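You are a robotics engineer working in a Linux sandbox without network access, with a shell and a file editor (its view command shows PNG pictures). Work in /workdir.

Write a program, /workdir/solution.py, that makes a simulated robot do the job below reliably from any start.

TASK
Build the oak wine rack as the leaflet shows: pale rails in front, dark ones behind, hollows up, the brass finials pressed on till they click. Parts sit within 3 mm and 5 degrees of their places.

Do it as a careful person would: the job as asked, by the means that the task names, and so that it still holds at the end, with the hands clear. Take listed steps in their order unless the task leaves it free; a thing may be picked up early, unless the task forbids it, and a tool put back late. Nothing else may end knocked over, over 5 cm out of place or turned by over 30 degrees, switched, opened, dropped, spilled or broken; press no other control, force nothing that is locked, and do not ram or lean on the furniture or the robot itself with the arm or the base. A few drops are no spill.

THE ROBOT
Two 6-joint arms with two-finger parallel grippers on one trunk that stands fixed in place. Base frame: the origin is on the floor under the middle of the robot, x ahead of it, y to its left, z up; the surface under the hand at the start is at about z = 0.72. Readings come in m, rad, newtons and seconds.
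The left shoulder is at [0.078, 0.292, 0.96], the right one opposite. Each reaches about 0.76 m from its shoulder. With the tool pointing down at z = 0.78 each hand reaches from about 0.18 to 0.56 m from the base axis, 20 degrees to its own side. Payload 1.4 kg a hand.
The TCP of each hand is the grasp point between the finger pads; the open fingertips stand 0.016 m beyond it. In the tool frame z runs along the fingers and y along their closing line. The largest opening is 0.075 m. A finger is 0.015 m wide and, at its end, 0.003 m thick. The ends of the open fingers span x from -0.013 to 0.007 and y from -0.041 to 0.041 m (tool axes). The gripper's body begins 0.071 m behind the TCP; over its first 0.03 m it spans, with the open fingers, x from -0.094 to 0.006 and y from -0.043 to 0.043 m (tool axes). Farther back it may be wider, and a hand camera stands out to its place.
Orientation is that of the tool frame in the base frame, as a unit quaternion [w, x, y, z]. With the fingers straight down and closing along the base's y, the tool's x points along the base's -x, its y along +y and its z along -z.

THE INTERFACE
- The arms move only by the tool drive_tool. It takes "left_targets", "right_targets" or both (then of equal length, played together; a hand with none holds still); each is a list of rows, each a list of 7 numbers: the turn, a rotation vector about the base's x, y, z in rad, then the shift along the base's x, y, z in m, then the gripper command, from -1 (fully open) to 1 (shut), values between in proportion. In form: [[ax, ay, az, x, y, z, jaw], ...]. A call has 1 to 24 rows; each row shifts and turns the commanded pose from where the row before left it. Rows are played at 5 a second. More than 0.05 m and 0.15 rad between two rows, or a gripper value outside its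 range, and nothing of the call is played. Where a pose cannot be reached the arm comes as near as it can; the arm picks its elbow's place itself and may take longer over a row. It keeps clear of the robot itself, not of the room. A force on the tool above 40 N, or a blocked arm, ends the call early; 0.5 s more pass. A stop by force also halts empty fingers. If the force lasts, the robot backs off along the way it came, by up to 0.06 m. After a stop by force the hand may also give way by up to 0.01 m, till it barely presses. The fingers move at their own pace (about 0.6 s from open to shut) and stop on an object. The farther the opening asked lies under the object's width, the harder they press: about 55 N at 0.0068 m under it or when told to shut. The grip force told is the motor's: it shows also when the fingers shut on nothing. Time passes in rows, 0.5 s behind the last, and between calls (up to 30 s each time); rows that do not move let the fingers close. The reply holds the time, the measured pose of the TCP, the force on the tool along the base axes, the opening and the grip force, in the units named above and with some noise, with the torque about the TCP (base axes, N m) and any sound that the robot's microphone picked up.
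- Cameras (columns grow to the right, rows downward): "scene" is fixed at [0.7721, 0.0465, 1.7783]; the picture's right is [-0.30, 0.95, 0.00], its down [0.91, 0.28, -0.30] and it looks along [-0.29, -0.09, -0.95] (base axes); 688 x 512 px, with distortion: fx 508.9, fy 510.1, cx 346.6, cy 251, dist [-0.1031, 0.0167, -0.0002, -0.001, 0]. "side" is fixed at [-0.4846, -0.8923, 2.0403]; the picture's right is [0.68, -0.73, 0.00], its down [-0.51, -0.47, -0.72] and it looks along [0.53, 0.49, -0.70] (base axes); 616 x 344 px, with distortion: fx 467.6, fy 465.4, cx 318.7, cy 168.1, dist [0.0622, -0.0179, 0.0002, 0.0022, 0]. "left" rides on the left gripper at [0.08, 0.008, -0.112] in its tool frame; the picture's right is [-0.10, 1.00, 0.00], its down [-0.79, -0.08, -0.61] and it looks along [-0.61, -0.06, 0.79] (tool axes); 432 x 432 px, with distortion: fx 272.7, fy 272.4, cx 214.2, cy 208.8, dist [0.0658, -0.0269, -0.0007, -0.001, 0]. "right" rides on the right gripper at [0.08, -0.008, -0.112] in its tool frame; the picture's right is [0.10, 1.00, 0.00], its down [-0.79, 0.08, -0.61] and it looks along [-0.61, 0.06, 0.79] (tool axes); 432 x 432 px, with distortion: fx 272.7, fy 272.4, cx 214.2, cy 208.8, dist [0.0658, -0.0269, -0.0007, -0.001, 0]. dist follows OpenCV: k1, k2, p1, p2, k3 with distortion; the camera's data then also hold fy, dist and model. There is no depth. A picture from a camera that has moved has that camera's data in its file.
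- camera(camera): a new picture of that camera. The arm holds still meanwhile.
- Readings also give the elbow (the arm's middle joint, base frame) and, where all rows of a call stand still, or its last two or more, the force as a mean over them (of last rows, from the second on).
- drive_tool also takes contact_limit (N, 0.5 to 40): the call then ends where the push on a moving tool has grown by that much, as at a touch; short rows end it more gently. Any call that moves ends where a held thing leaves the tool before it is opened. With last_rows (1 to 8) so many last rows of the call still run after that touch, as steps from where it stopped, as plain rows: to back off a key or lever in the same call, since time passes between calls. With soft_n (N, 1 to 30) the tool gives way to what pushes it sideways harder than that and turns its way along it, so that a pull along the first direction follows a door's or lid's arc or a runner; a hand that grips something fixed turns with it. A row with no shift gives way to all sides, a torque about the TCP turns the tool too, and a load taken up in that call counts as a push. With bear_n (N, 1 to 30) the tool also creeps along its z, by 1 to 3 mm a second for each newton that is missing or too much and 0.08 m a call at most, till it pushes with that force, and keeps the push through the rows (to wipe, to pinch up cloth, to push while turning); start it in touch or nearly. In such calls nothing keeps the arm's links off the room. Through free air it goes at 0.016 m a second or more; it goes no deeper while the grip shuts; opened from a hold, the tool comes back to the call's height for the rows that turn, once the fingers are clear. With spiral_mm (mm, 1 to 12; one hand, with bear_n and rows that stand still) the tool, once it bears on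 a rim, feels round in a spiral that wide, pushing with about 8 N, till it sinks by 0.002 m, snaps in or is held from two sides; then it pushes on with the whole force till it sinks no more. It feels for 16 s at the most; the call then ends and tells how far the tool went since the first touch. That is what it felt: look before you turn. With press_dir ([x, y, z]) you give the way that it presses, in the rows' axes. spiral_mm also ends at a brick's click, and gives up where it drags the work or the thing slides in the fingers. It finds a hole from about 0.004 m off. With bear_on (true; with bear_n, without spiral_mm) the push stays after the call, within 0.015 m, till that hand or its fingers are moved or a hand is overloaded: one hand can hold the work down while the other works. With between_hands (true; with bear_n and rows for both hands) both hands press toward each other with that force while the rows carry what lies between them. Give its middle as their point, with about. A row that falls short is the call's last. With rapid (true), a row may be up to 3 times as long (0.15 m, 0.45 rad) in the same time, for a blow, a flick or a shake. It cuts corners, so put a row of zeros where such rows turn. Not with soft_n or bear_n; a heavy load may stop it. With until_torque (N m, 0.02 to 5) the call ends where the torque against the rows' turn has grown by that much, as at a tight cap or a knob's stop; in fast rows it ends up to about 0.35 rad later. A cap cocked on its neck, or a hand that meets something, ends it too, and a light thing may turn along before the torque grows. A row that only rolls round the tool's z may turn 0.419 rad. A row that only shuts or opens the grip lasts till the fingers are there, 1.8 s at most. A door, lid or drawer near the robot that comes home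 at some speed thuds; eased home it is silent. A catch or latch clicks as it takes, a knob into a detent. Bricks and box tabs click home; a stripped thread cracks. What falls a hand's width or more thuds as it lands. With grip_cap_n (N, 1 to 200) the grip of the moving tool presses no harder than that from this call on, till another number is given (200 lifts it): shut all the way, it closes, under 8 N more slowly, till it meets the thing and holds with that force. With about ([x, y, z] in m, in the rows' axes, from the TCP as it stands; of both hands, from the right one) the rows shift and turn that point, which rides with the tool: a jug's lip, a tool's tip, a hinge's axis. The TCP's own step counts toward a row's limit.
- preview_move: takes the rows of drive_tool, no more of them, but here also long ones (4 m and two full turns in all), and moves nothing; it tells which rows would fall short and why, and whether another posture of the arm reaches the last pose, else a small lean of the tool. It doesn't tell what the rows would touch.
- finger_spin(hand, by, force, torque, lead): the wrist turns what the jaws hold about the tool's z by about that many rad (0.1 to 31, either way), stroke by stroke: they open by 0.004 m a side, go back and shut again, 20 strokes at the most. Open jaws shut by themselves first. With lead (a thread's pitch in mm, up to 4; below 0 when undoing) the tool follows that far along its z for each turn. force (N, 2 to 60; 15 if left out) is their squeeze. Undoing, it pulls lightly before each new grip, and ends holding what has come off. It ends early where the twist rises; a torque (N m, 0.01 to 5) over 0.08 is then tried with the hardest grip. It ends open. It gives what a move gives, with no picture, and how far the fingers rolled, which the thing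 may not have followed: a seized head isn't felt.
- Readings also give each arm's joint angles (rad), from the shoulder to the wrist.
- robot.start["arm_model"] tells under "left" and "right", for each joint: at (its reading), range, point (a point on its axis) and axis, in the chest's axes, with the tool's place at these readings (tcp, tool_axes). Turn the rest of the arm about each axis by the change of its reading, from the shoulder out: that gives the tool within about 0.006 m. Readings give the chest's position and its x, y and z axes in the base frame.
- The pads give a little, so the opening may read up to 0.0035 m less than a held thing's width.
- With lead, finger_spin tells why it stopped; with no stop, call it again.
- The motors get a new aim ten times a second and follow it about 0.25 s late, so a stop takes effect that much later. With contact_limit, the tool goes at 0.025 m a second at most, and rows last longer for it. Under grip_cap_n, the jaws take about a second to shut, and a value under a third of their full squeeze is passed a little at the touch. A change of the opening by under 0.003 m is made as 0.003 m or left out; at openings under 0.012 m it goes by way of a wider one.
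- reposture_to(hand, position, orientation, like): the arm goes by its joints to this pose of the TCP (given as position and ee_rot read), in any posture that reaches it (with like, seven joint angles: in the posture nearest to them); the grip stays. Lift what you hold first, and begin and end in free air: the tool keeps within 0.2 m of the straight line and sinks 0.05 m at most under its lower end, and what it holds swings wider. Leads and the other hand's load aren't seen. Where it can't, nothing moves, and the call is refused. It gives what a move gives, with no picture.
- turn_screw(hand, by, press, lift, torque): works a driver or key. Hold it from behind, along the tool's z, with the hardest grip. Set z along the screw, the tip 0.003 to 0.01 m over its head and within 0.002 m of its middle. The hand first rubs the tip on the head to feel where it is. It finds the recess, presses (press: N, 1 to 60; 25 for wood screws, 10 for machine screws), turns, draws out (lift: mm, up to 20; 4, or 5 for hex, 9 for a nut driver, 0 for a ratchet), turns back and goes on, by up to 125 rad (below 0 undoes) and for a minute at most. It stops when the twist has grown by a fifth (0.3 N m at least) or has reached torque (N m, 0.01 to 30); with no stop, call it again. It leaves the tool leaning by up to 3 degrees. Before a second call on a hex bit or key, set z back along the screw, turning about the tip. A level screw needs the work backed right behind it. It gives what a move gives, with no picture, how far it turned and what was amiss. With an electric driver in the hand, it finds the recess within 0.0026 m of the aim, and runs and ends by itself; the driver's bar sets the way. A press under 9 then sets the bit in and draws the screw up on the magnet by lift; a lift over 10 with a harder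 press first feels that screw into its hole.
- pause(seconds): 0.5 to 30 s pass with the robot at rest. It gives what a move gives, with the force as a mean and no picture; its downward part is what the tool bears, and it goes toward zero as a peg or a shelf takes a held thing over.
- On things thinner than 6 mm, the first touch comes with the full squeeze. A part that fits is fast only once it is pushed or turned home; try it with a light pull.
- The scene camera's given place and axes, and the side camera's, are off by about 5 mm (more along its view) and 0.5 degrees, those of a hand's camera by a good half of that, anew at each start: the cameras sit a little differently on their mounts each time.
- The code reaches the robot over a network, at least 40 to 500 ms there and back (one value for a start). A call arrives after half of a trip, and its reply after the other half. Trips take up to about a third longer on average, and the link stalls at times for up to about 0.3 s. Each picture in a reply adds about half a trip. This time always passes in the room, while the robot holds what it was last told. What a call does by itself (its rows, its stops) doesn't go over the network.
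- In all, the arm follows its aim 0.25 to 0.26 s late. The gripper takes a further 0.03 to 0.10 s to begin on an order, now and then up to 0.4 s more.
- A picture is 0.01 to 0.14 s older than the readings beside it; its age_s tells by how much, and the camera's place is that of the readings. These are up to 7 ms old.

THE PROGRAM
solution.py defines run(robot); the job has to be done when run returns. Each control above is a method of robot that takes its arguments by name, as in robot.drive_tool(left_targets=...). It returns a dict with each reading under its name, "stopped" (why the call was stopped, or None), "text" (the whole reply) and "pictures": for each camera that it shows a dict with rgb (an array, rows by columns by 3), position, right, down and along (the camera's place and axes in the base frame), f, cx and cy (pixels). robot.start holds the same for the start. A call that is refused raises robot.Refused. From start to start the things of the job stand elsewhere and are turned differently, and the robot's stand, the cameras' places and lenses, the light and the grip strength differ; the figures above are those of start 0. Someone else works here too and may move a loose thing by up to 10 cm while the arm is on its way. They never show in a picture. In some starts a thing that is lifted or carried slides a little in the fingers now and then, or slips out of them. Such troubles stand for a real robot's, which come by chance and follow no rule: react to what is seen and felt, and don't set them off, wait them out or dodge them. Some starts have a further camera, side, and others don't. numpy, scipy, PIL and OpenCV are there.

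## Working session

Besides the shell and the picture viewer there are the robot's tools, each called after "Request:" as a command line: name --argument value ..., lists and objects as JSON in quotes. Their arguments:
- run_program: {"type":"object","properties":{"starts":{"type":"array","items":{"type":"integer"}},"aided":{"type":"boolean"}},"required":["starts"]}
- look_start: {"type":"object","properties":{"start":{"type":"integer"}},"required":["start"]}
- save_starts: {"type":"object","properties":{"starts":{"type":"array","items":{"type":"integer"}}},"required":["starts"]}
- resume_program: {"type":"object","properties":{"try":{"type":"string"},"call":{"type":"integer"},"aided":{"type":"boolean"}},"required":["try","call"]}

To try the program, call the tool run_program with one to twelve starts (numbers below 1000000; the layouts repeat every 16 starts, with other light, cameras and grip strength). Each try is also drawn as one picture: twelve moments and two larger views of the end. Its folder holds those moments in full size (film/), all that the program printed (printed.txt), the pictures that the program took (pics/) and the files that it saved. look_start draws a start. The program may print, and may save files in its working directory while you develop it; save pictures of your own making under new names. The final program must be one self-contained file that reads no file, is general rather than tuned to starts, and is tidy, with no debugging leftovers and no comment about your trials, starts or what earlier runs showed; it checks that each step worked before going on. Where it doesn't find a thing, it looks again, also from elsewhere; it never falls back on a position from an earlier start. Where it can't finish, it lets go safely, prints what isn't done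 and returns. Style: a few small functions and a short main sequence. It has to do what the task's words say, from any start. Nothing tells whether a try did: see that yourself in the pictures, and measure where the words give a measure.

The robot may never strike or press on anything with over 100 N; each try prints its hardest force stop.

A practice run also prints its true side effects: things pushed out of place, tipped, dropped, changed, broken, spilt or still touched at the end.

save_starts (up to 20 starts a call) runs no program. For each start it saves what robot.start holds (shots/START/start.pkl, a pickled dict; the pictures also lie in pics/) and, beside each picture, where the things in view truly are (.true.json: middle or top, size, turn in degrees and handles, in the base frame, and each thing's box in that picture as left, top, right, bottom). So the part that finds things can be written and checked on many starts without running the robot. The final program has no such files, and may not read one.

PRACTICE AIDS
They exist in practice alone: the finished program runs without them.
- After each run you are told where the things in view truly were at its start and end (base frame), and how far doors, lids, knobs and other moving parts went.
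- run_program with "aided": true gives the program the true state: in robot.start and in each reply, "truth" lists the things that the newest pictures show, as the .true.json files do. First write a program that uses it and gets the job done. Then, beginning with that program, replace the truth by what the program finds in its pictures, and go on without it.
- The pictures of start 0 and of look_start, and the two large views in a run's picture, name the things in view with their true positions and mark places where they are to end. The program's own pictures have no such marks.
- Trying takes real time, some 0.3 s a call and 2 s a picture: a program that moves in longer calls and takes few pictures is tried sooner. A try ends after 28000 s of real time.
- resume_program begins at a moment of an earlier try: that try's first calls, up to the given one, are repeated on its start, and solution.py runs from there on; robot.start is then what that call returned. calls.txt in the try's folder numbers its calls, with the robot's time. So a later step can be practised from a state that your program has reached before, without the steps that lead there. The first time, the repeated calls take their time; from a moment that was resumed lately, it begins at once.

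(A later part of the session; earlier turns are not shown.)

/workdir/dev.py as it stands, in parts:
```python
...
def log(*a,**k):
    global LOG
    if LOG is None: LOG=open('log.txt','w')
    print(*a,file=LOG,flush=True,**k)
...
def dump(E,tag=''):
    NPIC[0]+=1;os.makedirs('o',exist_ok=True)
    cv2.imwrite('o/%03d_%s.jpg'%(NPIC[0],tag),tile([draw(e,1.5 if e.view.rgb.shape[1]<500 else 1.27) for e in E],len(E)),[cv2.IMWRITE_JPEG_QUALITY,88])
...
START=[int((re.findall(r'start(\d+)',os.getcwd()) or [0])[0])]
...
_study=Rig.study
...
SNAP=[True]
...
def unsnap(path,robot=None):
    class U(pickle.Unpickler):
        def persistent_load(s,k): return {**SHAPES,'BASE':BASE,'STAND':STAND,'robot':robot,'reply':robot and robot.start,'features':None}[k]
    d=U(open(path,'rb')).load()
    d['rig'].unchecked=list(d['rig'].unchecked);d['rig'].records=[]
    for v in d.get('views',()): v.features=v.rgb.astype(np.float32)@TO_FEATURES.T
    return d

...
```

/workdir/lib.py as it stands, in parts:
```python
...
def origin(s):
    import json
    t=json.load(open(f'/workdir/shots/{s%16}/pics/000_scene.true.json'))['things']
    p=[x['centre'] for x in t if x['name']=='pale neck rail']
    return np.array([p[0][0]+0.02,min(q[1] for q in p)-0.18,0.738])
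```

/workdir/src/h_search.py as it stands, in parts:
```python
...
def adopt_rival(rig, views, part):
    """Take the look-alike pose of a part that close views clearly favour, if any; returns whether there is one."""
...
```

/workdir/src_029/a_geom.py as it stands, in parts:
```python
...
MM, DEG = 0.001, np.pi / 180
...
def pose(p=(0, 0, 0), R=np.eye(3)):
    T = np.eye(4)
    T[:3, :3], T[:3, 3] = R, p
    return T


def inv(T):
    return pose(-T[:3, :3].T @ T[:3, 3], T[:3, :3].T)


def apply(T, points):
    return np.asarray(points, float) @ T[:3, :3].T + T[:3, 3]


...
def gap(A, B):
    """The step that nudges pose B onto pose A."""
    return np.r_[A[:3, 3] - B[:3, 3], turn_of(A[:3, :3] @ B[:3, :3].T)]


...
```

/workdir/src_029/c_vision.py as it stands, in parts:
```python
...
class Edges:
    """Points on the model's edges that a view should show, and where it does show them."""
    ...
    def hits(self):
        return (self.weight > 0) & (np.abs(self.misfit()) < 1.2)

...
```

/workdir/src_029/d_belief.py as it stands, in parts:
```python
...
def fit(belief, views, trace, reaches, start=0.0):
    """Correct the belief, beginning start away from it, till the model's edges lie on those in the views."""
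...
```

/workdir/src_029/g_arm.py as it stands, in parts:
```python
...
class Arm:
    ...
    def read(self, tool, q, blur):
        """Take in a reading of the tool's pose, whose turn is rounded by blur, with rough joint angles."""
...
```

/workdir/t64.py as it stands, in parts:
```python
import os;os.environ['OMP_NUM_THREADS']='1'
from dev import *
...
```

Request:
run_program --starts '[311,302,304,305,306,307]' --aided true

```text
start 311: the program ran to its end; ended at 1554 s after 686 calls; force stops 0; side effects: none; picture: runs/032_start311/film.png
truly, at the start (base frame, m): pale neck rail middle [0.45, 0.24, 0.75], turned 0.0 degrees; dark bottle rail middle [0.45, -0.12, 0.75], turned 0.0 degrees; turned post middle [0.55, 0.412, 0.793], turned -90.0 degrees; turned post middle [0.488, 0.412, 0.793], turned -90.0 degrees; turned post middle [0.426, 0.412, 0.793], turned -90.0 degrees; turned post middle [0.364, 0.412, 0.793], turned -90.0 degrees; pale neck rail middle [0.45, 0.296, 0.75], turned 0.0 degrees; dark bottle rail middle [0.45, -0.176, 0.75], turned 0.0 degrees; turned post middle [0.55, -0.292, 0.793], turned -90.0 degrees; turned post middle [0.488, -0.292, 0.793], turned -90.0 degrees; turned post middle [0.426, -0.292, 0.793], turned -90.0 degrees; turned post middle [0.364, -0.292, 0.793], turned -90.0 degrees; pale neck rail middle [0.45, 0.352, 0.75], turned 0.0 degrees; dark bottle rail middle [0.45, -0.232, 0.75], turned 0.0 degrees; side tie middle [0.307, 0.17, 0.751], turned 0.0 degrees; side tie middle [0.307, -0.05, 0.751], turned 0.0 degrees
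truly, at the end (base frame, m): pale neck rail middle [0.389, 0.06, 0.95], turned -90.0 degrees; dark bottle rail middle [0.55, 0.06, 0.858], turned -90.0 degrees; turned post middle [0.55, 0.17, 0.833], turned -149.0 degrees; turned post middle [0.549, 0.169, 0.925], turned -120.0 degrees; turned post middle [0.39, 0.17, 0.925], turned -119.0 degrees; turned post middle [0.39, 0.17, 0.833], turned -165.0 degrees; pale neck rail middle [0.39, 0.06, 0.858], turned -90.0 degrees; dark bottle rail middle [0.55, 0.06, 0.95], turned 90.0 degrees; turned post middle [0.55, -0.05, 0.833], turned -91.0 degrees; turned post middle [0.55, -0.05, 0.925], turned -60.0 degrees; turned post middle [0.39, -0.05, 0.925], turned -59.0 degrees; turned post middle [0.39, -0.05, 0.833], turned -43.0 degrees; pale neck rail middle [0.39, 0.06, 0.766], turned -90.0 degrees; dark bottle rail middle [0.55, 0.059, 0.766], turned 90.0 degrees; side tie middle [0.478, -0.14, 0.742], turned -90.0 degrees; side tie middle [0.307, -0.05, 0.751], turned 0.0 degrees
post, tier 1: the post has slid down in the fingers
post, tier 1: the post has slid down in the fingers
post, tier 1: the post has slid down in the fingers
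post, tier 1: the post does not lie as it seemed to
dark rail, tier 2: a dark rail had to be pushed clear
pale rail, tier 2: a pale rail had to be pushed clear
got to the ties
CRASH

start 302: the program ran to its end; ended at 1629 s after 745 calls; force stops 0; side effects: none; picture: runs/032_start302/film.png
truly, at the start (base frame, m): pale neck rail middle [0.4, 0.19, 0.75], turned 0.0 degrees; dark bottle rail middle [0.4, -0.17, 0.75], turned 0.0 degrees; turned post middle [0.5, 0.362, 0.793], turned -90.0 degrees; turned post middle [0.438, 0.362, 0.793], turned -90.0 degrees; turned post middle [0.376, 0.362, 0.793], turned -90.0 degrees; turned post middle [0.314, 0.362, 0.793], turned -90.0 degrees; pale neck rail middle [0.4, 0.246, 0.75], turned 0.0 degrees; dark bottle rail middle [0.4, -0.226, 0.75], turned 0.0 degrees; turned post middle [0.5, -0.342, 0.793], turned -90.0 degrees; turned post middle [0.438, -0.342, 0.793], turned -90.0 degrees; turned post middle [0.376, -0.342, 0.793], turned -90.0 degrees; turned post middle [0.314, -0.342, 0.793], turned -90.0 degrees; pale neck rail middle [0.4, 0.302, 0.75], turned 0.0 degrees; dark bottle rail middle [0.4, -0.282, 0.75], turned 0.0 degrees; side tie middle [0.257, 0.12, 0.751], turned 0.0 degrees; side tie middle [0.257, -0.1, 0.751], turned 0.0 degrees
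truly, at the end (base frame, m): pale neck rail middle [0.34, 0.01, 0.95], turned -90.0 degrees; dark bottle rail middle [0.5, 0.01, 0.95], turned -90.0 degrees; turned post middle [0.5, 0.119, 0.833], turned -8.0 degrees; turned post middle [0.5, 0.119, 0.925], turned -121.0 degrees; turned post middle [0.34, 0.12, 0.833], turned -128.0 degrees; turned post middle [0.34, 0.12, 0.925], turned -104.0 degrees; pale neck rail middle [0.34, 0.01, 0.858], turned -90.0 degrees; dark bottle rail middle [0.5, 0.01, 0.858], turned -90.0 degrees; turned post middle [0.5, -0.1, 0.833], turned -45.0 degrees; turned post middle [0.339, -0.1, 0.925], turned -147.0 degrees; turned post middle [0.34, -0.1, 0.833], turned -45.0 degrees; turned post middle [0.5, -0.099, 0.925], turned 2.0 degrees; pale neck rail middle [0.34, 0.01, 0.766], turned -90.0 degrees; dark bottle rail middle [0.5, 0.009, 0.766], turned 90.0 degrees; side tie middle [0.257, 0.12, 0.751], turned 0.0 degrees; side tie middle [0.257, -0.1, 0.751], turned 0.0 degrees
pale rail, tier 1: the part has slipped out of the fingers
post, tier 1: the post has slid down in the fingers
dark rail, tier 2: a dark rail had to be pushed clear
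pale rail, tier 2: a pale rail had to be pushed clear
pale rail, tier 2: the hand does not get round the pale rail
post, tier 2: the part has slipped out of the fingers
post, tier 2: the post has slid down in the fingers
got to the ties
CRASH

start 304: the program ran to its end; ended at 2057 s after 887 calls; force stops 0; side effects: none; picture: runs/032_start304/film.png
truly, at the start (base frame, m): pale neck rail middle [0.45, 0.09, 0.75], turned 0.0 degrees; dark bottle rail middle [0.45, -0.27, 0.75], turned 0.0 degrees; turned post middle [0.55, 0.262, 0.793], turned -90.0 degrees; turned post middle [0.488, 0.262, 0.793], turned -90.0 degrees; turned post middle [0.426, 0.262, 0.793], turned -90.0 degrees; turned post middle [0.364, 0.262, 0.793], turned -90.0 degrees; pale neck rail middle [0.45, 0.146, 0.75], turned 0.0 degrees; dark bottle rail middle [0.45, -0.326, 0.75], turned 0.0 degrees; turned post middle [0.55, -0.442, 0.793], turned -90.0 degrees; turned post middle [0.488, -0.442, 0.793], turned -90.0 degrees; turned post middle [0.426, -0.442, 0.793], turned -90.0 degrees; turned post middle [0.364, -0.442, 0.793], turned -90.0 degrees; pale neck rail middle [0.45, 0.202, 0.75], turned 0.0 degrees; dark bottle rail middle [0.45, -0.382, 0.75], turned 0.0 degrees; side tie middle [0.307, 0.02, 0.751], turned 0.0 degrees; side tie middle [0.307, -0.2, 0.751], turned 0.0 degrees
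truly, at the end (base frame, m): pale neck rail middle [0.39, -0.09, 0.858], turned 90.0 degrees; dark bottle rail middle [0.55, -0.09, 0.95], turned 90.0 degrees; turned post middle [0.39, 0.02, 0.925], turned 110.0 degrees; turned post middle [0.389, -0.2, 0.925], turned 27.0 degrees; turned post middle [0.551, 0.019, 0.833], turned -165.0 degrees; turned post middle [0.39, 0.02, 0.833], turned -120.0 degrees; pale neck rail middle [0.39, -0.091, 0.95], turned -90.0 degrees; dark bottle rail middle [0.55, -0.09, 0.858], turned -90.0 degrees; turned post middle [0.55, -0.2, 0.833], turned -59.0 degrees; turned post middle [0.55, -0.201, 0.925], turned -58.0 degrees; turned post middle [0.551, 0.02, 0.925], turned -44.0 degrees; turned post middle [0.39, -0.2, 0.833], turned -44.0 degrees; pale neck rail middle [0.391, -0.091, 0.766], turned 90.0 degrees; dark bottle rail middle [0.55, -0.091, 0.766], turned -90.0 degrees; side tie middle [0.309, 0.003, 0.751], turned 5.0 degrees; side tie middle [0.307, -0.2, 0.751], turned 0.0 degrees
post, tier 1: the post has slid down in the fingers
post, tier 1: the post is not seen where it should be
post, tier 1: the post is not seen where it should be
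post, tier 1: the post has slid down in the fingers
post, tier 1: the post is not seen where it should be
post, tier 1: the post has slid down in the fingers
post, tier 1: the post does not lie as it seemed to
dark rail, tier 2: a dark rail had to be pushed clear
dark rail, tier 2: the dark rail does not lie as it seemed to
dark rail, tier 2: the dark rail does not lie as it seemed to
pale rail, tier 2: the hand does not get round the pale rail
dark rail, tier 3: the dark rail does not lie as it seemed to
dark rail, tier 3: the dark rail does not lie as it seemed to
got to the ties
CRASH

start 305: the program ran to its end; ended at 1694 s after 805 calls; force stops 0; side effects: none; picture: runs/032_start305/film.png
truly, at the start (base frame, m): pale neck rail middle [0.5, 0.14, 0.75], turned 0.0 degrees; dark bottle rail middle [0.5, -0.22, 0.75], turned 0.0 degrees; turned post middle [0.6, 0.312, 0.793], turned -90.0 degrees; turned post middle [0.538, 0.312, 0.793], turned -90.0 degrees; turned post middle [0.476, 0.312, 0.793], turned -90.0 degrees; turned post middle [0.414, 0.312, 0.793], turned -90.0 degrees; pale neck rail middle [0.5, 0.196, 0.75], turned 0.0 degrees; dark bottle rail middle [0.5, -0.276, 0.75], turned 0.0 degrees; turned post middle [0.6, -0.392, 0.793], turned -90.0 degrees; turned post middle [0.538, -0.392, 0.793], turned -90.0 degrees; turned post middle [0.476, -0.392, 0.793], turned -90.0 degrees; turned post middle [0.414, -0.392, 0.793], turned -90.0 degrees; pale neck rail middle [0.5, 0.252, 0.75], turned 0.0 degrees; dark bottle rail middle [0.5, -0.332, 0.75], turned 0.0 degrees; side tie middle [0.357, 0.07, 0.751], turned 0.0 degrees; side tie middle [0.357, -0.15, 0.751], turned 0.0 degrees
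truly, at the end (base frame, m): pale neck rail middle [0.44, -0.04, 0.95], turned -90.0 degrees; dark bottle rail middle [0.6, -0.04, 0.858], turned 90.0 degrees; turned post middle [0.44, 0.07, 0.925], turned 52.0 degrees; turned post middle [0.6, 0.07, 0.833], turned 177.0 degrees; turned post middle [0.6, 0.071, 0.925], turned -103.0 degrees; turned post middle [0.44, 0.07, 0.833], turned -120.0 degrees; pale neck rail middle [0.44, -0.04, 0.858], turned 90.0 degrees; dark bottle rail middle [0.6, -0.039, 0.95], turned 90.0 degrees; turned post middle [0.6, -0.15, 0.833], turned -41.0 degrees; turned post middle [0.601, -0.15, 0.925], turned -59.0 degrees; turned post middle [0.44, -0.15, 0.833], turned -60.0 degrees; turned post middle [0.44, -0.149, 0.925], turned -53.0 degrees; pale neck rail middle [0.44, -0.04, 0.766], turned -90.0 degrees; dark bottle rail middle [0.6, -0.04, 0.766], turned 90.0 degrees; side tie middle [0.352, 0.071, 0.751], turned -6.0 degrees; side tie middle [0.352, -0.151, 0.751], turned 6.0 degrees
post, tier 1: the part has slipped out of the fingers
dark rail, tier 2: a dark rail had to be pushed clear
pale rail, tier 2: a pale rail had to be pushed clear
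post, tier 2: the post has slid down in the fingers
post, tier 2: the post does not lie as it seemed to
post, tier 2: out of reach
post, tier 2: the post has slid down in the fingers
got to the ties
CRASH

start 306: the program ran to its end; ended at 1777 s after 827 calls; force stops 0; side effects: none; picture: runs/032_start306/film.png
truly, at the start (base frame, m): pale neck rail middle [0.55, 0.19, 0.75], turned 0.0 degrees; dark bottle rail middle [0.55, -0.17, 0.75], turned 0.0 degrees; turned post middle [0.65, 0.362, 0.793], turned -90.0 degrees; turned post middle [0.588, 0.362, 0.793], turned -90.0 degrees; turned post middle [0.526, 0.362, 0.793], turned -90.0 degrees; turned post middle [0.464, 0.362, 0.793], turned -90.0 degrees; pale neck rail middle [0.55, 0.246, 0.75], turned 0.0 degrees; dark bottle rail middle [0.55, -0.226, 0.75], turned 0.0 degrees; turned post middle [0.65, -0.342, 0.793], turned -90.0 degrees; turned post middle [0.588, -0.342, 0.793], turned -90.0 degrees; turned post middle [0.526, -0.342, 0.793], turned -90.0 degrees; turned post middle [0.464, -0.342, 0.793], turned -90.0 degrees; pale neck rail middle [0.55, 0.302, 0.75], turned 0.0 degrees; dark bottle rail middle [0.55, -0.282, 0.75], turned 0.0 degrees; side tie middle [0.407, 0.12, 0.751], turned 0.0 degrees; side tie middle [0.407, -0.1, 0.751], turned 0.0 degrees
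truly, at the end (base frame, m): pale neck rail middle [0.491, 0.009, 0.858], turned -90.0 degrees; dark bottle rail middle [0.651, 0.01, 0.858], turned 90.0 degrees; turned post middle [0.651, 0.12, 0.925], turned -137.0 degrees; turned post middle [0.651, 0.12, 0.833], turned 165.0 degrees; turned post middle [0.49, 0.12, 0.925], turned -104.0 degrees; turned post middle [0.49, 0.12, 0.833], turned 149.0 degrees; pale neck rail middle [0.49, 0.01, 0.95], turned -90.0 degrees; dark bottle rail middle [0.65, 0.01, 0.95], turned 90.0 degrees; turned post middle [0.65, -0.1, 0.925], turned -47.0 degrees; turned post middle [0.65, -0.1, 0.833], turned 1.0 degrees; turned post middle [0.49, -0.1, 0.925], turned -60.0 degrees; turned post middle [0.49, -0.1, 0.833], turned -63.0 degrees; pale neck rail middle [0.49, 0.01, 0.766], turned -90.0 degrees; dark bottle rail middle [0.651, 0.01, 0.766], turned 90.0 degrees; side tie middle [0.407, 0.12, 0.751], turned 0.0 degrees; side tie middle [0.405, -0.1, 0.751], turned -2.0 degrees
dark rail, tier 1: the part has slipped out of the fingers
dark rail, tier 1: the dark rail does not lie as it seemed to
post, tier 1: the post has slid down in the fingers
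post, tier 1: the part has slipped out of the fingers
dark rail, tier 2: a dark rail had to be pushed clear
pale rail, tier 2: a pale rail had to be pushed clear
post, tier 2: the post has slid down in the fingers
post, tier 2: the post does not lie as it seemed to
pale rail, tier 3: the part has slipped out of the fingers
got to the ties
CRASH

start 307: the program ran to its end; ended at 1832 s after 897 calls; force stops 0; side effects: none; picture: runs/032_start307/film.png
truly, at the start (base frame, m): pale neck rail middle [0.5, 0.04, 0.75], turned 0.0 degrees; dark bottle rail middle [0.5, -0.32, 0.75], turned 0.0 degrees; turned post middle [0.6, 0.212, 0.793], turned -90.0 degrees; turned post middle [0.538, 0.212, 0.793], turned -90.0 degrees; turned post middle [0.476, 0.212, 0.793], turned -90.0 degrees; turned post middle [0.414, 0.212, 0.793], turned -90.0 degrees; pale neck rail middle [0.5, 0.096, 0.75], turned 0.0 degrees; dark bottle rail middle [0.5, -0.376, 0.75], turned 0.0 degrees; turned post middle [0.6, -0.492, 0.793], turned -90.0 degrees; turned post middle [0.538, -0.492, 0.793], turned -90.0 degrees; turned post middle [0.476, -0.492, 0.793], turned -90.0 degrees; turned post middle [0.414, -0.492, 0.793], turned -90.0 degrees; pale neck rail middle [0.5, 0.152, 0.75], turned 0.0 degrees; dark bottle rail middle [0.5, -0.432, 0.75], turned 0.0 degrees; side tie middle [0.357, -0.03, 0.751], turned 0.0 degrees; side tie middle [0.357, -0.25, 0.751], turned 0.0 degrees
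truly, at the end (base frame, m): pale neck rail middle [0.439, -0.14, 0.95], turned -90.0 degrees; dark bottle rail middle [0.6, -0.14, 0.95], turned 90.0 degrees; turned post middle [0.6, -0.03, 0.833], turned -100.0 degrees; turned post middle [0.6, -0.03, 0.925], turned -45.0 degrees; turned post middle [0.439, -0.03, 0.925], turned -122.0 degrees; turned post middle [0.44, -0.03, 0.833], turned -112.0 degrees; pale neck rail middle [0.439, -0.139, 0.858], turned 90.0 degrees; dark bottle rail middle [0.6, -0.14, 0.858], turned -90.0 degrees; turned post middle [0.6, -0.25, 0.925], turned -63.0 degrees; turned post middle [0.6, -0.25, 0.833], turned -29.0 degrees; turned post middle [0.439, -0.25, 0.925], turned -57.0 degrees; turned post middle [0.439, -0.249, 0.833], turned -32.0 degrees; pale neck rail middle [0.44, -0.14, 0.766], turned -90.0 degrees; dark bottle rail middle [0.6, -0.14, 0.766], turned 90.0 degrees; side tie middle [0.356, -0.027, 0.751], turned 0.0 degrees; side tie middle [0.357, -0.25, 0.751], turned 0.0 degrees
post, tier 1: the part has slipped out of the fingers
post, tier 1: the post has slid down in the fingers
post, tier 1: the post has slid down in the fingers
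dark rail, tier 2: a dark rail had to be pushed clear
pale rail, tier 2: a pale rail had to be pushed clear
pale rail, tier 2: the pale rail is not seen where it should be
pale rail, tier 2: the pale rail does not lie as it seemed to
pale rail, tier 3: the pale rail does not lie as it seemed to
pale rail, tier 3: the pale rail does not lie as it seemed to
got to the ties
CRASH
```

```bash
cd /workdir && cp solution_029.py solution.py && for s in 304 307; do echo "=== $s"; grep -n "" runs/032_start$s/log.txt | grep -B1 -A0 "ADOPT" | cut -c1-230; done; cat ends.py
```

```text
=== 304
407: look#85 ['right', 'left'] [0.89, 0.82] l d[ 1.12  0.72  0.67 -1.05 -3.39  1.72] r d[ 0.63 -0.93 -0.11 -0.71  0.16 -3.55] | post 0.73 d[-0.24 -1.77  2.55  1.75  7.93 -3.67] est-true [ -0.56  -0.51 -14.51] tilt 1
408:  ADOPT [ 80 105 127] tilt1 yaw59 est-true [-0.33 -0.29  0.11] tilt 1
--
604: look#129 ['right'] [0.99] r d[ 0.46 -0.64 -0.11 -1.96 -1.59  0.15] | dark rail 0.98 d[ 0.22 -0.31  0.05 -0.32  0.29  1.53] est-true [ 0.65 -0.43  0.14] tilt 0
605:  ADOPT [  17 -259   12] tilt180 yaw1 est-true [ 1.06 -0.1   0.12] tilt 0
--
632: look#135 ['left', 'right'] [0.83, 0.85] l d[-0.33  0.18  1.1  -0.24 -4.85 -3.36] r d[-0.46  0.21 -0.14 -0.69 -1.35  3.21] | dark rail 0.5 d[-0.49  0.42 -0.87 -1.32 -7.03 -1.91] est-true [-0.46  0.71  0.07] tilt 49
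633:  ADOPT [-43   6 205] tilt48 yaw-8 est-true [-0.45  0.15  0.01] tilt 49
--
891: look#206 ['left', 'right'] [0.87, 0.81] l d[-0.02  0.29 -0.09 -0.77  1.03  1.03] r d[-1.28  0.13 -0.27 -2.62  0.97  3.06] | dark rail 0.81 d[-1.29  0.11 -0.36 -3.05  0.75  2.7 ] est-true [-0.21  0.58 -0.15] tilt 15
892:  ADOPT [ -6   7 134] tilt15 yaw96 
--
905: look#208 ['left', 'right'] [0.86, 0.84] l d[-0.46 -0.42 -0.26  1.77  0.57 -1.89] r d[-0.27  0.12 -0.22 -0.88  0.88  1.28] | dark rail 0.78 d[-0.21  0.06 -0.33 -2.62  0.25  3.52] 
906:  ADOPT [-32  15 187] tilt27 yaw-32 est-true [-1.06  0.41  0.01] tilt 27
=== 307
682: look#147 ['left', 'right'] [0.82, 0.88] l d[ 0.25  0.24  0.87 -1.2  -0.65  0.32] r d[-0.17  0.21  0.28 -0.93 -1.61  0.66] | pale rail 0.69 d[ 0.38  0.37  0.52 -8.37 -6.19 -3.89] est-true [-0.94  0.35  0.13] tilt 47
683:  ADOPT [-19  52 235] tilt46 yaw-163 est-true [-1.03  0.24  0.18] tilt 47
--
884: look#204 ['right'] [0.84] r d[-0.6   0.51 -0.46 -1.85  1.55  4.66] | pale rail 0.54 d[ 0.11  0.23  0.03 -0.18  0.28 -4.43] est-true [-16.84  -6.04   0.32] tilt 0
885:  ADOPT [ 28 201  12] tilt90 yaw-160 est-true [10.31  2.75 -0.  ] tilt 0
--
895: look#207 ['left'] [0.74] l d[ 0.48 -0.06 -0.29 -0.63 -1.52 -0.74] | pale rail 0.76 d[-11.17  -3.99   0.21  -2.74  -0.71   1.42] est-true [0.28 0.19 0.23] tilt 0
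896:  ADOPT [ 18 198  12] tilt0 yaw-160 est-true [ 0.2  -0.07  0.05] tilt 0
import sys,cv2,glob,numpy as np
# ends.py out runs... : last film frame of each run, cropped round the rack
ims=[]
for r in sys.argv[2:]:
    im=cv2.imread(sorted(glob.glob(r+'/film/11_*'))[0]); f=im.astype(float);b,g,rr=f[...,0],f[...,1],f[...,2]
    m=cv2.GaussianBlur(((g>rr)&(g>b+18)).astype(np.float32),(0,0),25);m[:60]=m[-60:]=0;m[:,:150]=m[:,-150:]=0
    y,x=np.unravel_index(m.argmax(),m.shape);y=int(np.clip(y,110,290))
    c=cv2.resize(im[y-110:y+110,x-110:x+110],None,fx=2,fy=2,interpolation=cv2.INTER_CUBIC); cv2.putText(c,r.split('/')[-1],(4,16),0,0.6,(0,0,255),2); ims.append(c)
while len(ims)%4: ims.append(0*ims[0])
cv2.imwrite(sys.argv[1],np.vstack([np.hstack(ims[k:k+4]) for k in range(0,len(ims),4)]))
```

```bash
cd /workdir && for s in 311 302 305 306; do echo "=== $s"; grep -n "" runs/032_start$s/log.txt | grep -B1 -A0 "ADOPT" | cut -c1-230; done; python3 ends.py /tmp/e.png runs/032_*; ls -la /tmp/e.png
```

```text
=== 311
347: look#79 ['left', 'right'] [0.78, 0.75] l d[ 0.15  0.22 -0.07  2.31 -0.21  2.25] r d[ 0.16 -0.82  0.52  0.65 -1.41  0.21] | post 0.67 d[   1.37   -3.24   15.95 -130.41  -39.7     2.93] est-true [ 0.28 -0.86 -6.23] tilt 9
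348:  ADOPT [ -75 -111  136] tilt8 yaw105 est-true [-0.   -0.45  0.89] tilt 9
=== 302
=== 305
555: look#124 ['right', 'left'] [0.81, 0.83] l d[ 0.7   0.49 -0.39  0.88  0.95  2.2 ] r d[ 0.52 -0.16  0.54  1.07 -2.89  0.25] | post 0.69 d[ -0.24  -2.54  -1.68 127.87  -8.07  27.18] est-true [ -0.35 -12.41  -7.93] tilt 35
556:  ADOPT [-130 -150  157] tilt24 yaw-110 est-true [-2.15 -7.89  5.21] tilt 35
=== 306
128: look#24 ['right'] [0.71] r d[ 1.79 -0.49  2.04 -0.15 -4.7  -1.04] | dark rail 0.67 d[ 0.06 -0.03 -0.05  4.75 -0.27 -3.2 ] est-true [-0.39  0.11 -0.1 ] tilt 66
129:  ADOPT [ -26 -177   16] tilt67 yaw-180 est-true [-0.2   0.52 -0.3 ] tilt 66
--
630: look#144 ['right', 'left'] [0.73, 0.91] l d[ 0.48  0.02  0.26 -0.71 -3.41  0.17] r d[-0.17 -0.14 -0.42  1.6   1.7   0.19] | post 0.65 d[  1.54  -1.3    1.01   6.29 -22.95  10.86] est-true [  0.97  -8.82 -10.42] tilt 31
631:  ADOPT [-177 -193  155] tilt26 yaw-109 est-true [-1.11 -3.12  2.62] tilt 31
-rw-r--r-- 1 agent agent 1404381 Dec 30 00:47 /tmp/e.png
```

View /tmp/e.png

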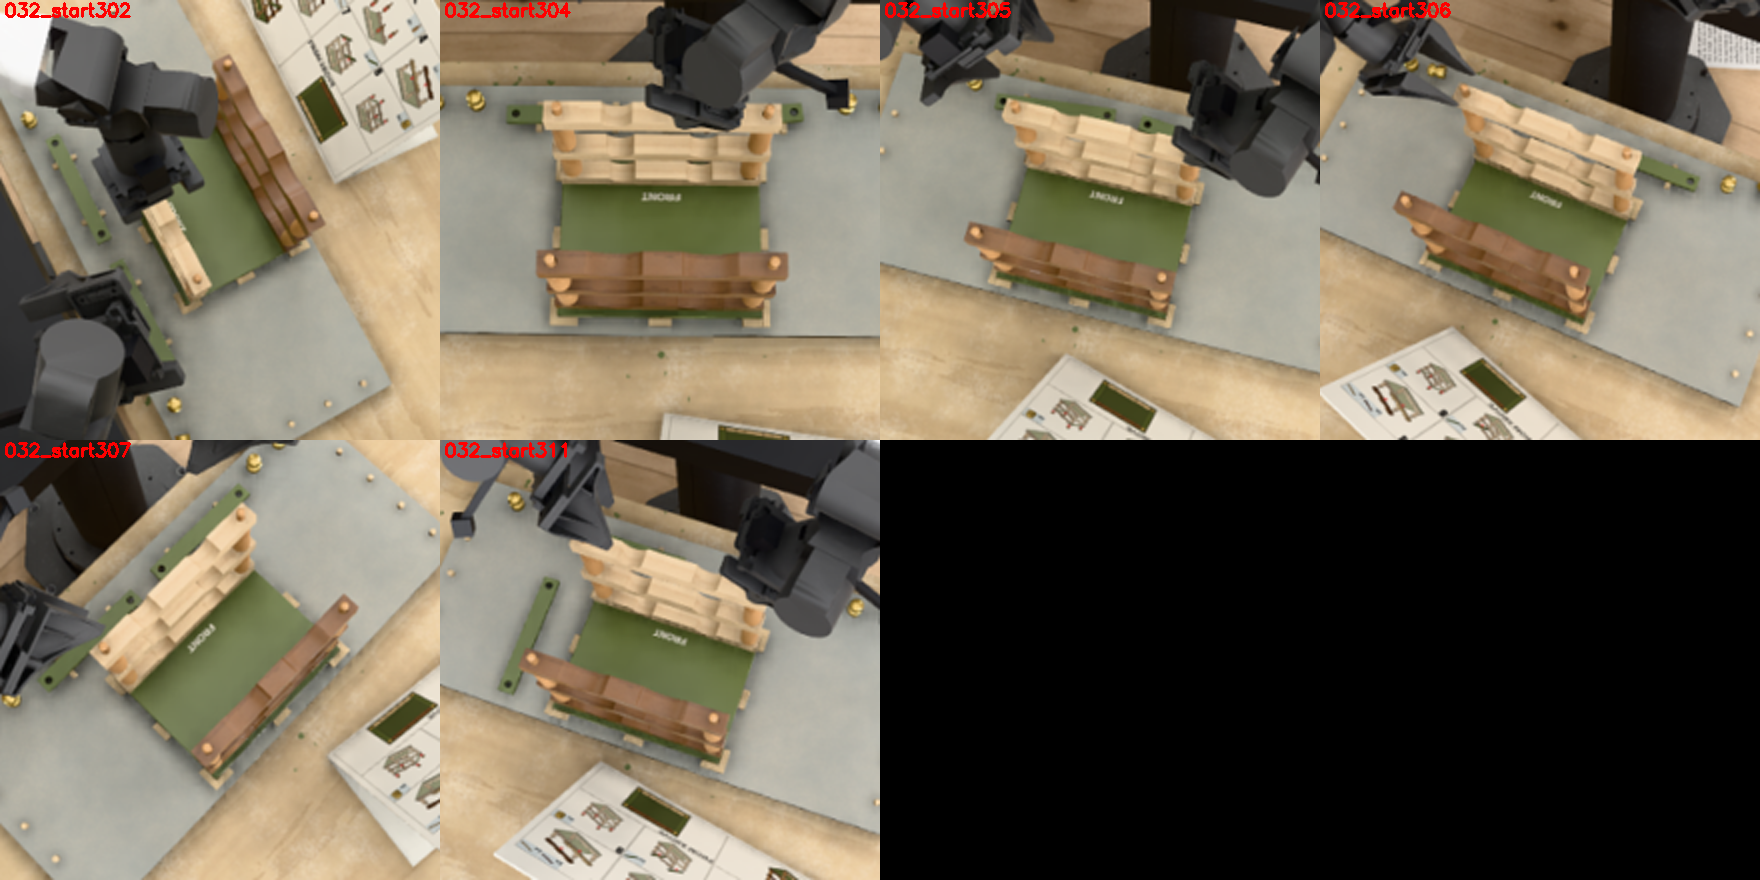

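```bash
cd /workdir && sed -n '596,640p;880,912p' runs/032_start304/log.txt | grep -v "step want\|  slide\|settle\|travel" | cut -c1-250; ls runs/032_start304/o | grep -E "^(129|206|208)"
```

```text
  ODD pale neck rail [-35. 210.  12.] {'yaw': -15.0, 'tilt': 0}
  ODD dark bottle rail [  16. -259.   12.] {'yaw': 1.0, 'tilt': 0}
  ODD side tie [-161.   93.   13.] {'yaw': 5.0, 'tilt': 0}
  lost []
== seat 6 dark rail [0, 1] call 498 clock 1240.2 00:03:52
 look#128 ['scene'] [0.84]
- pick [  16 -259   12] tilt0 yaw1 r p[-113    0   13] z[-0.5  0.  -0.9] y[-0. -1. -0.] c0.02 s0
 look#129 ['right'] [0.99] r d[ 0.46 -0.64 -0.11 -1.96 -1.59  0.15] | dark rail 0.98 d[ 0.22 -0.31  0.05 -0.32  0.29  1.53] est-true [ 0.65 -0.43  0.14] tilt 0
  ADOPT [  17 -259   12] tilt180 yaw1 est-true [ 1.06 -0.1   0.12] tilt 0
- RECOVER the dark rail does not lie as it seemed to call 501
 look#130 ['scene'] [0.84]
  ODD pale neck rail [-37. 179.  12.] {'yaw': -15.0, 'tilt': 0}
  ODD turned post [ -0. 243.  12.] {'yaw': -108.0, 'tilt': 90}
  ODD turned post [ -33. -212.   12.] {'yaw': 91.0, 'tilt': 90}
  ODD pale neck rail [-35. 210.  12.] {'yaw': -15.0, 'tilt': 0}
  ODD dark bottle rail [  16. -259.   12.] {'yaw': 1.0, 'tilt': 0}
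  ODD side tie [-161.   93.   13.] {'yaw': 5.0, 'tilt': 0}
  lost []
== seat 6 dark rail [0, 1] call 505 clock 1257.8 00:04:13
 look#131 ['scene'] [0.84]
- pick [  16 -259   12] tilt180 yaw1 r p[113   0 -13] z[0.4 0.  0.9] y[-0. -1. -0.] c0.10 s0
 look#132 ['right'] [0.99] r d[ 0.47  0.1  -0.28 -0.66 -1.44 -0.74] | dark rail 0.99 d[ 0.29 -0.35  0.11  0.6  -2.22  6.45] est-true [ 0.68 -0.3   0.24] tilt 0
 look#133 ['right'] [0.99] r d[-0.26 -0.04 -0.02 -0.38  0.85  0.65] | dark rail 0.99 d[ 0.08  0.37 -0.04  0.23 -0.88 -3.04] est-true [0.76 0.06 0.2 ] tilt 0
 look#134 ['right'] [0.93] r d[-0.78  0.11 -0.84  0.67  3.17 -0.72] | dark rail 0.85 d[-0.61  0.44 -0.62 -2.09 -0.27 -5.67] est-true [0.62 1.08 0.1 ] tilt 0
- hand_over l p[ 0 -4  4] z[ 0.6  0.6 -0.6] y[0.  0.7 0.7] c0.16 s0 [-43   7 207] tilt131 yaw-9 call 517
 look#135 ['left', 'right'] [0.83, 0.85] l d[-0.33  0.18  1.1  -0.24 -4.85 -3.36] r d[-0.46  0.21 -0.14 -0.69 -1.35  3.21] | dark rail 0.5 d[-0.49  0.42 -0.87 -1.32 -7.03 -1.91] est-true [-0.46  0.71  0.07] tilt 49
  ADOPT [-43   6 205] tilt48 yaw-8 est-true [-0.45  0.15  0.01] tilt 49
- RECOVER the dark rail does not lie as it seemed to call 523
 look#136 ['scene'] [0.83]
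  ODD pale neck rail [-37. 179.  12.] {'yaw': -15.0, 'tilt': 0}
  ODD turned post [ -0. 243.  12.] {'yaw': -108.0, 'tilt': 90}
  ODD turned post [ -33. -212.   12.] {'yaw': 91.0, 'tilt': 90}
 look#204 ['right'] [0.91] r d[ 0.05 -0.48  0.14 -0.48  0.24 -0.8 ] | dark rail 0.96 d[ 0.04  0.01 -0.05  0.56 -0.09 -0.08] est-true [ 0.04 -0.22 -0.05] tilt 0
 look#205 ['right'] [0.85] r d[-0.22  0.26 -0.7   1.26  1.71  0.47] | dark rail 0.85 d[-0.24  0.22 -0.71  5.14  0.55  2.24] est-true [ 0.61 -0.44 -0.07] tilt 0
- hand_over l p[90  0  9] z[-1.   0.  -0.3] y[-0. -1. -0.] c0.57 s0 [-11 102 155] tilt15 yaw96 call 787
 look#206 ['left', 'right'] [0.87, 0.81] l d[-0.02  0.29 -0.09 -0.77  1.03  1.03] r d[-1.28  0.13 -0.27 -2.62  0.97  3.06] | dark rail 0.81 d[-1.29  0.11 -0.36 -3.05  0.75  2.7 ] est-true [-0.21  0.58 -0.15] tilt 15
  ADOPT [ -6   7 134] tilt15 yaw96 
- RECOVER the dark rail does not lie as it seemed to call 793
 look#207 ['scene'] [0.76]
  ODD dark bottle rail [-174. -308.  270.] {'yaw': 53.0, 'tilt': 19}
  ODD pale neck rail [-34. 212.  12.] {'yaw': -16.0, 'tilt': 0}
  ODD side tie [-161.   93.   13.] {'yaw': 5.0, 'tilt': 0}
  lost []
== seat 12 dark rail [0, 1] call 799 clock 1880.5 00:23:17
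- hand_over l p[90  0  0] z[-1.  0. -0.] y[-0. -1. -0.] c0.96 s0 [-104   63  231] tilt27 yaw-32 call 799
 look#208 ['left', 'right'] [0.86, 0.84] l d[-0.46 -0.42 -0.26  1.77  0.57 -1.89] r d[-0.27  0.12 -0.22 -0.88  0.88  1.28] | dark rail 0.78 d[-0.21  0.06 -0.33 -2.62  0.25  3.52] 
  ADOPT [-32  15 187] tilt27 yaw-32 est-true [-1.06  0.41  0.01] tilt 27
- RECOVER the dark rail does not lie as it seemed to call 805
 look#209 ['scene'] [0.77]
  ODD dark bottle rail [-173. -309.  269.] {'yaw': 53.0, 'tilt': 18}
129_right.jpg
206_left_right.jpg
208_left_right.jpg
```

```bash
cd /workdir && cat t59.py; python3 mont.py /tmp/m.png 2 0.7 runs/032_start304/o/129_right.jpg runs/032_start304/o/206_left_right.jpg; sed -n '/^class Edges/,/^class /p' src/c_vision.py | head -120; ls -d runs/*/s | wc -l; ls -d runs/*/s | cut -d_ -f1 | sort | uniq -c
```

```text
"""adopt_rival on all recorded first looks"""
import dev,glob
from dev import *
dev.log=lambda *a,**k:None
dev.dump=lambda *a:None
SNAP[0]=False
_fa=lib.fit_alone;S=[]
def fa(*a): S.append(_fa(*a));return S[-1]
lib.fit_alone=fa
for r in sys.argv[1:]:
    L=open(r+'/log.txt').read().split('\n');ctx='';k=0;START[0]=int(r.split('start')[1])
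    for l in L:
        if l.startswith('- '): ctx=l;k=0
        m=re.match(r' look#(\d+).*\| (dark rail|pale rail|tie|post) ([\d.]+)',l)
        if not m: continue
        k+=1
        if k>1 or ctx[2:6] not in('pick','hand','plac'): continue
        s=unsnap(f'{r}/s/{int(m[1]):03d}.pkl');rig=s['rig'];part=s['watched'][0]
        dev._study(rig,s['views'],s['watched']);S.clear();rig.robot=type('Q',(),dict(truth=s['truth']));off=true_off(rig,part)
        a=adopt_rival(rig,s['views'],part)
        print('%s #%s %s %s sup %s own %.2f slid %+.2f (%d) rolled %+.2f (%d) %s %s'%(r[5:],m[1],ctx[2:7],m[2].replace(' ','_'),m[3],S[0],max(S[1:21])-S[0],np.argmax(S[1:21])-10,max(S[21:]+[0])-S[0],np.argmax(S[21:]+[0])+1,off,'ADOPT '+true_off(rig,part) if a else ''),flush=True)
class Edges:
    """Points on the model's edges that a view should show, and where it does show them."""

    def __init__(self, view, things, spacing=3.0, others=()):
        self.view, self.things, eye, scene = view, things, view.pose[:3, 3], [*things, *others]
        rows = [t.shape.edges_from(apply(inv(t.pose), eye)) for t in things]
        owner = np.concatenate([np.full(len(r), i) for i, r in enumerate(rows)])
        points = np.vstack([apply(t.pose, r[:, :3]) for t, r in zip(things, rows)])
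        steps = np.vstack([r[:, 3:6] @ t.pose[:3, :3].T for t, r in zip(things, rows)])
        rows = np.vstack(rows)
        pixels = view.project(points)
        along = view.project(points + steps) - pixels
        stride = 2 ** np.clip(np.round(np.log2(spacing / (np.linalg.norm(along, axis=1) + 1e-6))), 0, 9)
        keep = np.flatnonzero(view.shows(pixels) & (rows[:, 6] % stride == 0))
        sight = points[keep] - eye
        keep = keep[cast(scene, eye, unit(sight))[0] > np.linalg.norm(sight, axis=1) - 0.002]
        across = unit(along[keep]) @ [[0, 1], [-1, 0]]
        sides = view.expect(scene, np.vstack([pixels[keep] + s * across for s in (-1.5, 1.5)]))
        index, normal, colour = (np.stack(np.split(a, 2)) for a in sides)
        own, shading = (index == owner[keep]) * 1.0, (colour[0] == colour[1]).all(1)
        real = own.any(0) & ~(shading & ((normal[0] * normal[1]).sum(1) > 0.75))
        self.contrasts = contrasts(colour, normal, index < 0, unit(eye - points[keep]))[real]
        self.local, self.owner, self.across = rows[keep[real], :3], owner[keep[real]], across[real]
        self.shading, self.outward = shading[real], (own[0] - own[1])[real]
        self.found = self.weight = self.reach = None

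    def points(self):
        poses = np.array([thing.pose for thing in self.things])[self.owner]
        return np.einsum("nij,nj->ni", poses[:, :3, :3], self.local) + poses[:, :3, 3]

    def owned_by(self, thing):
        return np.array([thing in (None, other) for other in self.things])[self.owner]

    def rise(self, steps):
        """How much of each step of colour is of an expected kind."""
        return (steps @ self.contrasts).max(2)

    def search(self, reach):
        """Find across each edge, within its reach in pixels, the step of colour that the model expects."""
        start = self.view.project(self.points())
        self.found, self.weight, self.reach = start, np.zeros(len(start)), reach * np.ones(len(start))
        if not len(start):
            return
        offsets = np.arange(-int(self.reach.max()) - 2, int(self.reach.max()) + 2.1, 0.5)
        pixels = start[:, None] + offsets[:, None] * self.across[:, None]
        along = (self.across @ [[0, 1], [-1, 0]])[:, None]
        profile = sum(self.view.sample(self.view.features, pixels + s * along) for s in (-1, 0, 1)) / 3
        slope, offsets = profile[:, 4:] - profile[:, :-4], offsets[2:-2]
        rise = self.rise(slope)
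        agree = np.clip(rise / (np.linalg.norm(slope, axis=2) + 1), 0, 1)
        peak = (rise[:, 1:-1] >= rise[:, :-2]) & (rise[:, 1:-1] > rise[:, 2:])
        far = np.abs(offsets) / self.reach[:, None]
        score = np.where(peak, (rise * agree ** 2 * np.exp(-0.5 * far ** 2) * (far < 1.2))[:, 1:-1], 0)
        rows, k = np.arange(len(start)), score.argmax(1) + 1
        before, best, after = (rise[rows, k + s] for s in (-1, 0, 1))
        shift = offsets[k] + 0.25 * (after - before) / np.maximum(2 * best - before - after, 1e-3)
        good = (score.max(1) > 2.5) & (agree[rows, k] > 0.45)
        self.found = start + np.where(good, shift, 0)[:, None] * self.across
        self.weight = np.where(good & self.view.shows(self.found, 2), np.clip(best / 20, 0, 1), 0)

    def misfit(self):
        """Pixels by which each edge was found off the model."""
        return ((self.found - self.view.project(self.points())) * self.across).sum(1)

    def hits(self):
        return (self.weight > 0) & (np.abs(self.misfit()) < 1.2)

    def slopes(self, direction):
        """Pixels by which each point moves in its direction as each number in the belief changes."""
        points, view = self.points(), self.view
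        p = apply(inv(view.pose), points)
        a = direction * view.focal / p[:, 2:]
        slope = np.c_[a, -(a * p[:, :2]).sum(1) / p[:, 2]] @ view.pose[:3, :3].T
        relative = np.array([thing.motion() for thing in self.things]) - view.camera.motion()
        return np.einsum("ni,nij->nj", np.c_[slope, np.cross(points, slope)], relative[self.owner])

    def evidence(self, J, left):
        """The normal equations of what is left of the misfit; each thing may seem a bit shifted or swollen."""
        w = self.weight / (self.reach ** 2 / 4 + 2 * left ** 2)
        A = np.c_[J, left]
        total = (A.T * w) @ A
        for own in self.owner == np.unique(self.owner)[:, None]:
            N = np.c_[self.across, self.outward][own]
            B = (N.T * w[own]) @ A[own]
            total -= B.T @ np.linalg.solve((N.T * w[own]) @ N + np.diag(SEEMING ** -2), B)
        return total

    def votes(self, steps, blur):
        """How much contrast the edges would lie on after each of these steps of the belief."""
        if not len(self.owner):
            return np.zeros(len(steps))
        shifts = np.stack([self.slopes(axis) @ steps.T for axis in np.eye(2)], -1)
        pixels, side = self.view.project(self.points())[:, None] + shifts, 1.2 * blur * self.across[:, None]
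        image = cv2.GaussianBlur(self.view.features, (0, 0), blur)
        step = self.view.sample(image, pixels + side) - self.view.sample(image, pixels - side)
        rise = self.rise(step)
        return np.clip(rise * np.abs(rise) / (np.linalg.norm(step, axis=2) + 1) / 20, -0.5, 1).sum(0)


class FingerEdges(Edges):
59
      1 runs/009
      1 runs/010
      2 runs/011
      1 runs/012
      2 runs/013
      2 runs/014
      1 runs/015
      6 runs/018
      1 runs/019
      8 runs/021
      8 runs/023
      8 runs/025
      6 runs/027
      6 runs/028
      6 runs/032
```

View /tmp/m.png

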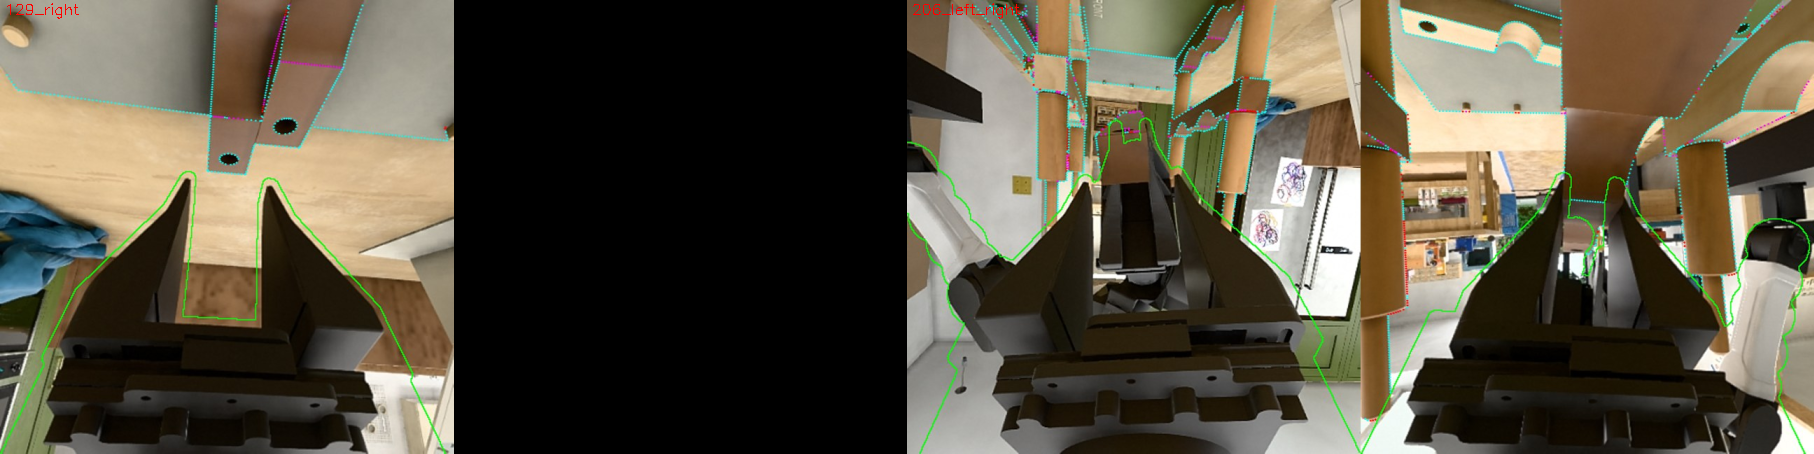

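```bash
cd /workdir && cat > t65.py <<'E'
"""edge counts of all look-alike trials on recorded first looks"""
import os;os.environ['OMP_NUM_THREADS']='1'
import dev,glob
from dev import *
dev.log=lambda *a,**k:None
dev.dump=lambda *a:None
SNAP[0]=False
S=[]
def fa(part,views,known):
    edges=fit(part.belief,views,lambda view,_:Edges(view,[part],2,known),(7,4,2.5,2))
    S.append(dict(pose=part.pose.copy(),c=np.array([[(e.hits()&~e.shading).sum(),(~e.shading).sum(),(e.hits()&e.shading).sum(),e.shading.sum()] for e in edges])))
    W=[np.where(e.shading,0.5,1)*min(1,60/(len(e.shading)+1)) for e in edges]
    S[-1]['score']=sum(e.hits()@w for e,w in zip(edges,W))/(sum(map(np.sum,W))+4);return S[-1]['score']
lib.fit_alone=fa
for r in sys.argv[1:]:
    L=open(r+'/log.txt').read().split('\n');ctx='';k=0;START[0]=int(r.split('start')[1]);out=[]
    for l in L:
        if l.startswith('- '): ctx=l;k=0
        m=re.match(r' look#(\d+).*\| (dark rail|pale rail|tie|post|finial) ([\d.]+)',l)
        if not m: continue
        k+=1
        if k>1 or ctx[2:6] not in('pick','hand','plac','PUSH'): continue
        try: s=unsnap(f'{r}/s/{int(m[1]):03d}.pkl')
        except Exception as e: continue
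        rig=s['rig'];part=s['watched'][0]
        dev._study(rig,s['views'],s['watched']);S.clear();own=part.pose.copy();held=bool(part.carrier)
        a=dev.lib.adopt_rival.__closure__ and None
        rig.robot=type('Q',(),dict(truth=s['truth']));a=adopt_rival(rig,s['views'],part)
        for t in S:
            t['same']=np.abs(gap(t['pose'],own)/np.repeat([4*MM,0.5],3)).max()<1;t['tilt']=np.degrees(np.arccos(np.clip(t['pose'][2,2],-1,1)))
            if s['truth'] and part.kind!='finial':
                c=apply(inv(rig.base.pose)@t['pose'],part.shape.bounds.mean(0))+origin(START[0]);x=min(s['truth'],key=lambda x:np.linalg.norm(x['centre']-c));t['off']=np.linalg.norm(x['centre']-c)*1e3;t['ttilt']=x.get('tilt')
        out.append(dict(run=r[5:],n=m[1],ctx=ctx[2:6],kind=m[2],held=held,adopt=a,trials=list(S)))
    pickle.dump(out,open('/tmp/t65_%s.pkl'%r[5:],'wb'));print(r,len(out),sum(o['adopt'] for o in out),flush=True)
E
sed -i '/__closure__/d' t65.py
(python3 t65.py runs/032_start{304,307,306} runs/025_start* > /tmp/a.txt 2>&1 & python3 t65.py runs/032_start{311,302,305} runs/027_start* runs/028_start* > /tmp/b.txt 2>&1; wait); cat /tmp/a.txt /tmp/b.txt
```

```text
Still running in the background as job /tmp/bash_jobs.1000/935df02552aa (pid 13634).
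```

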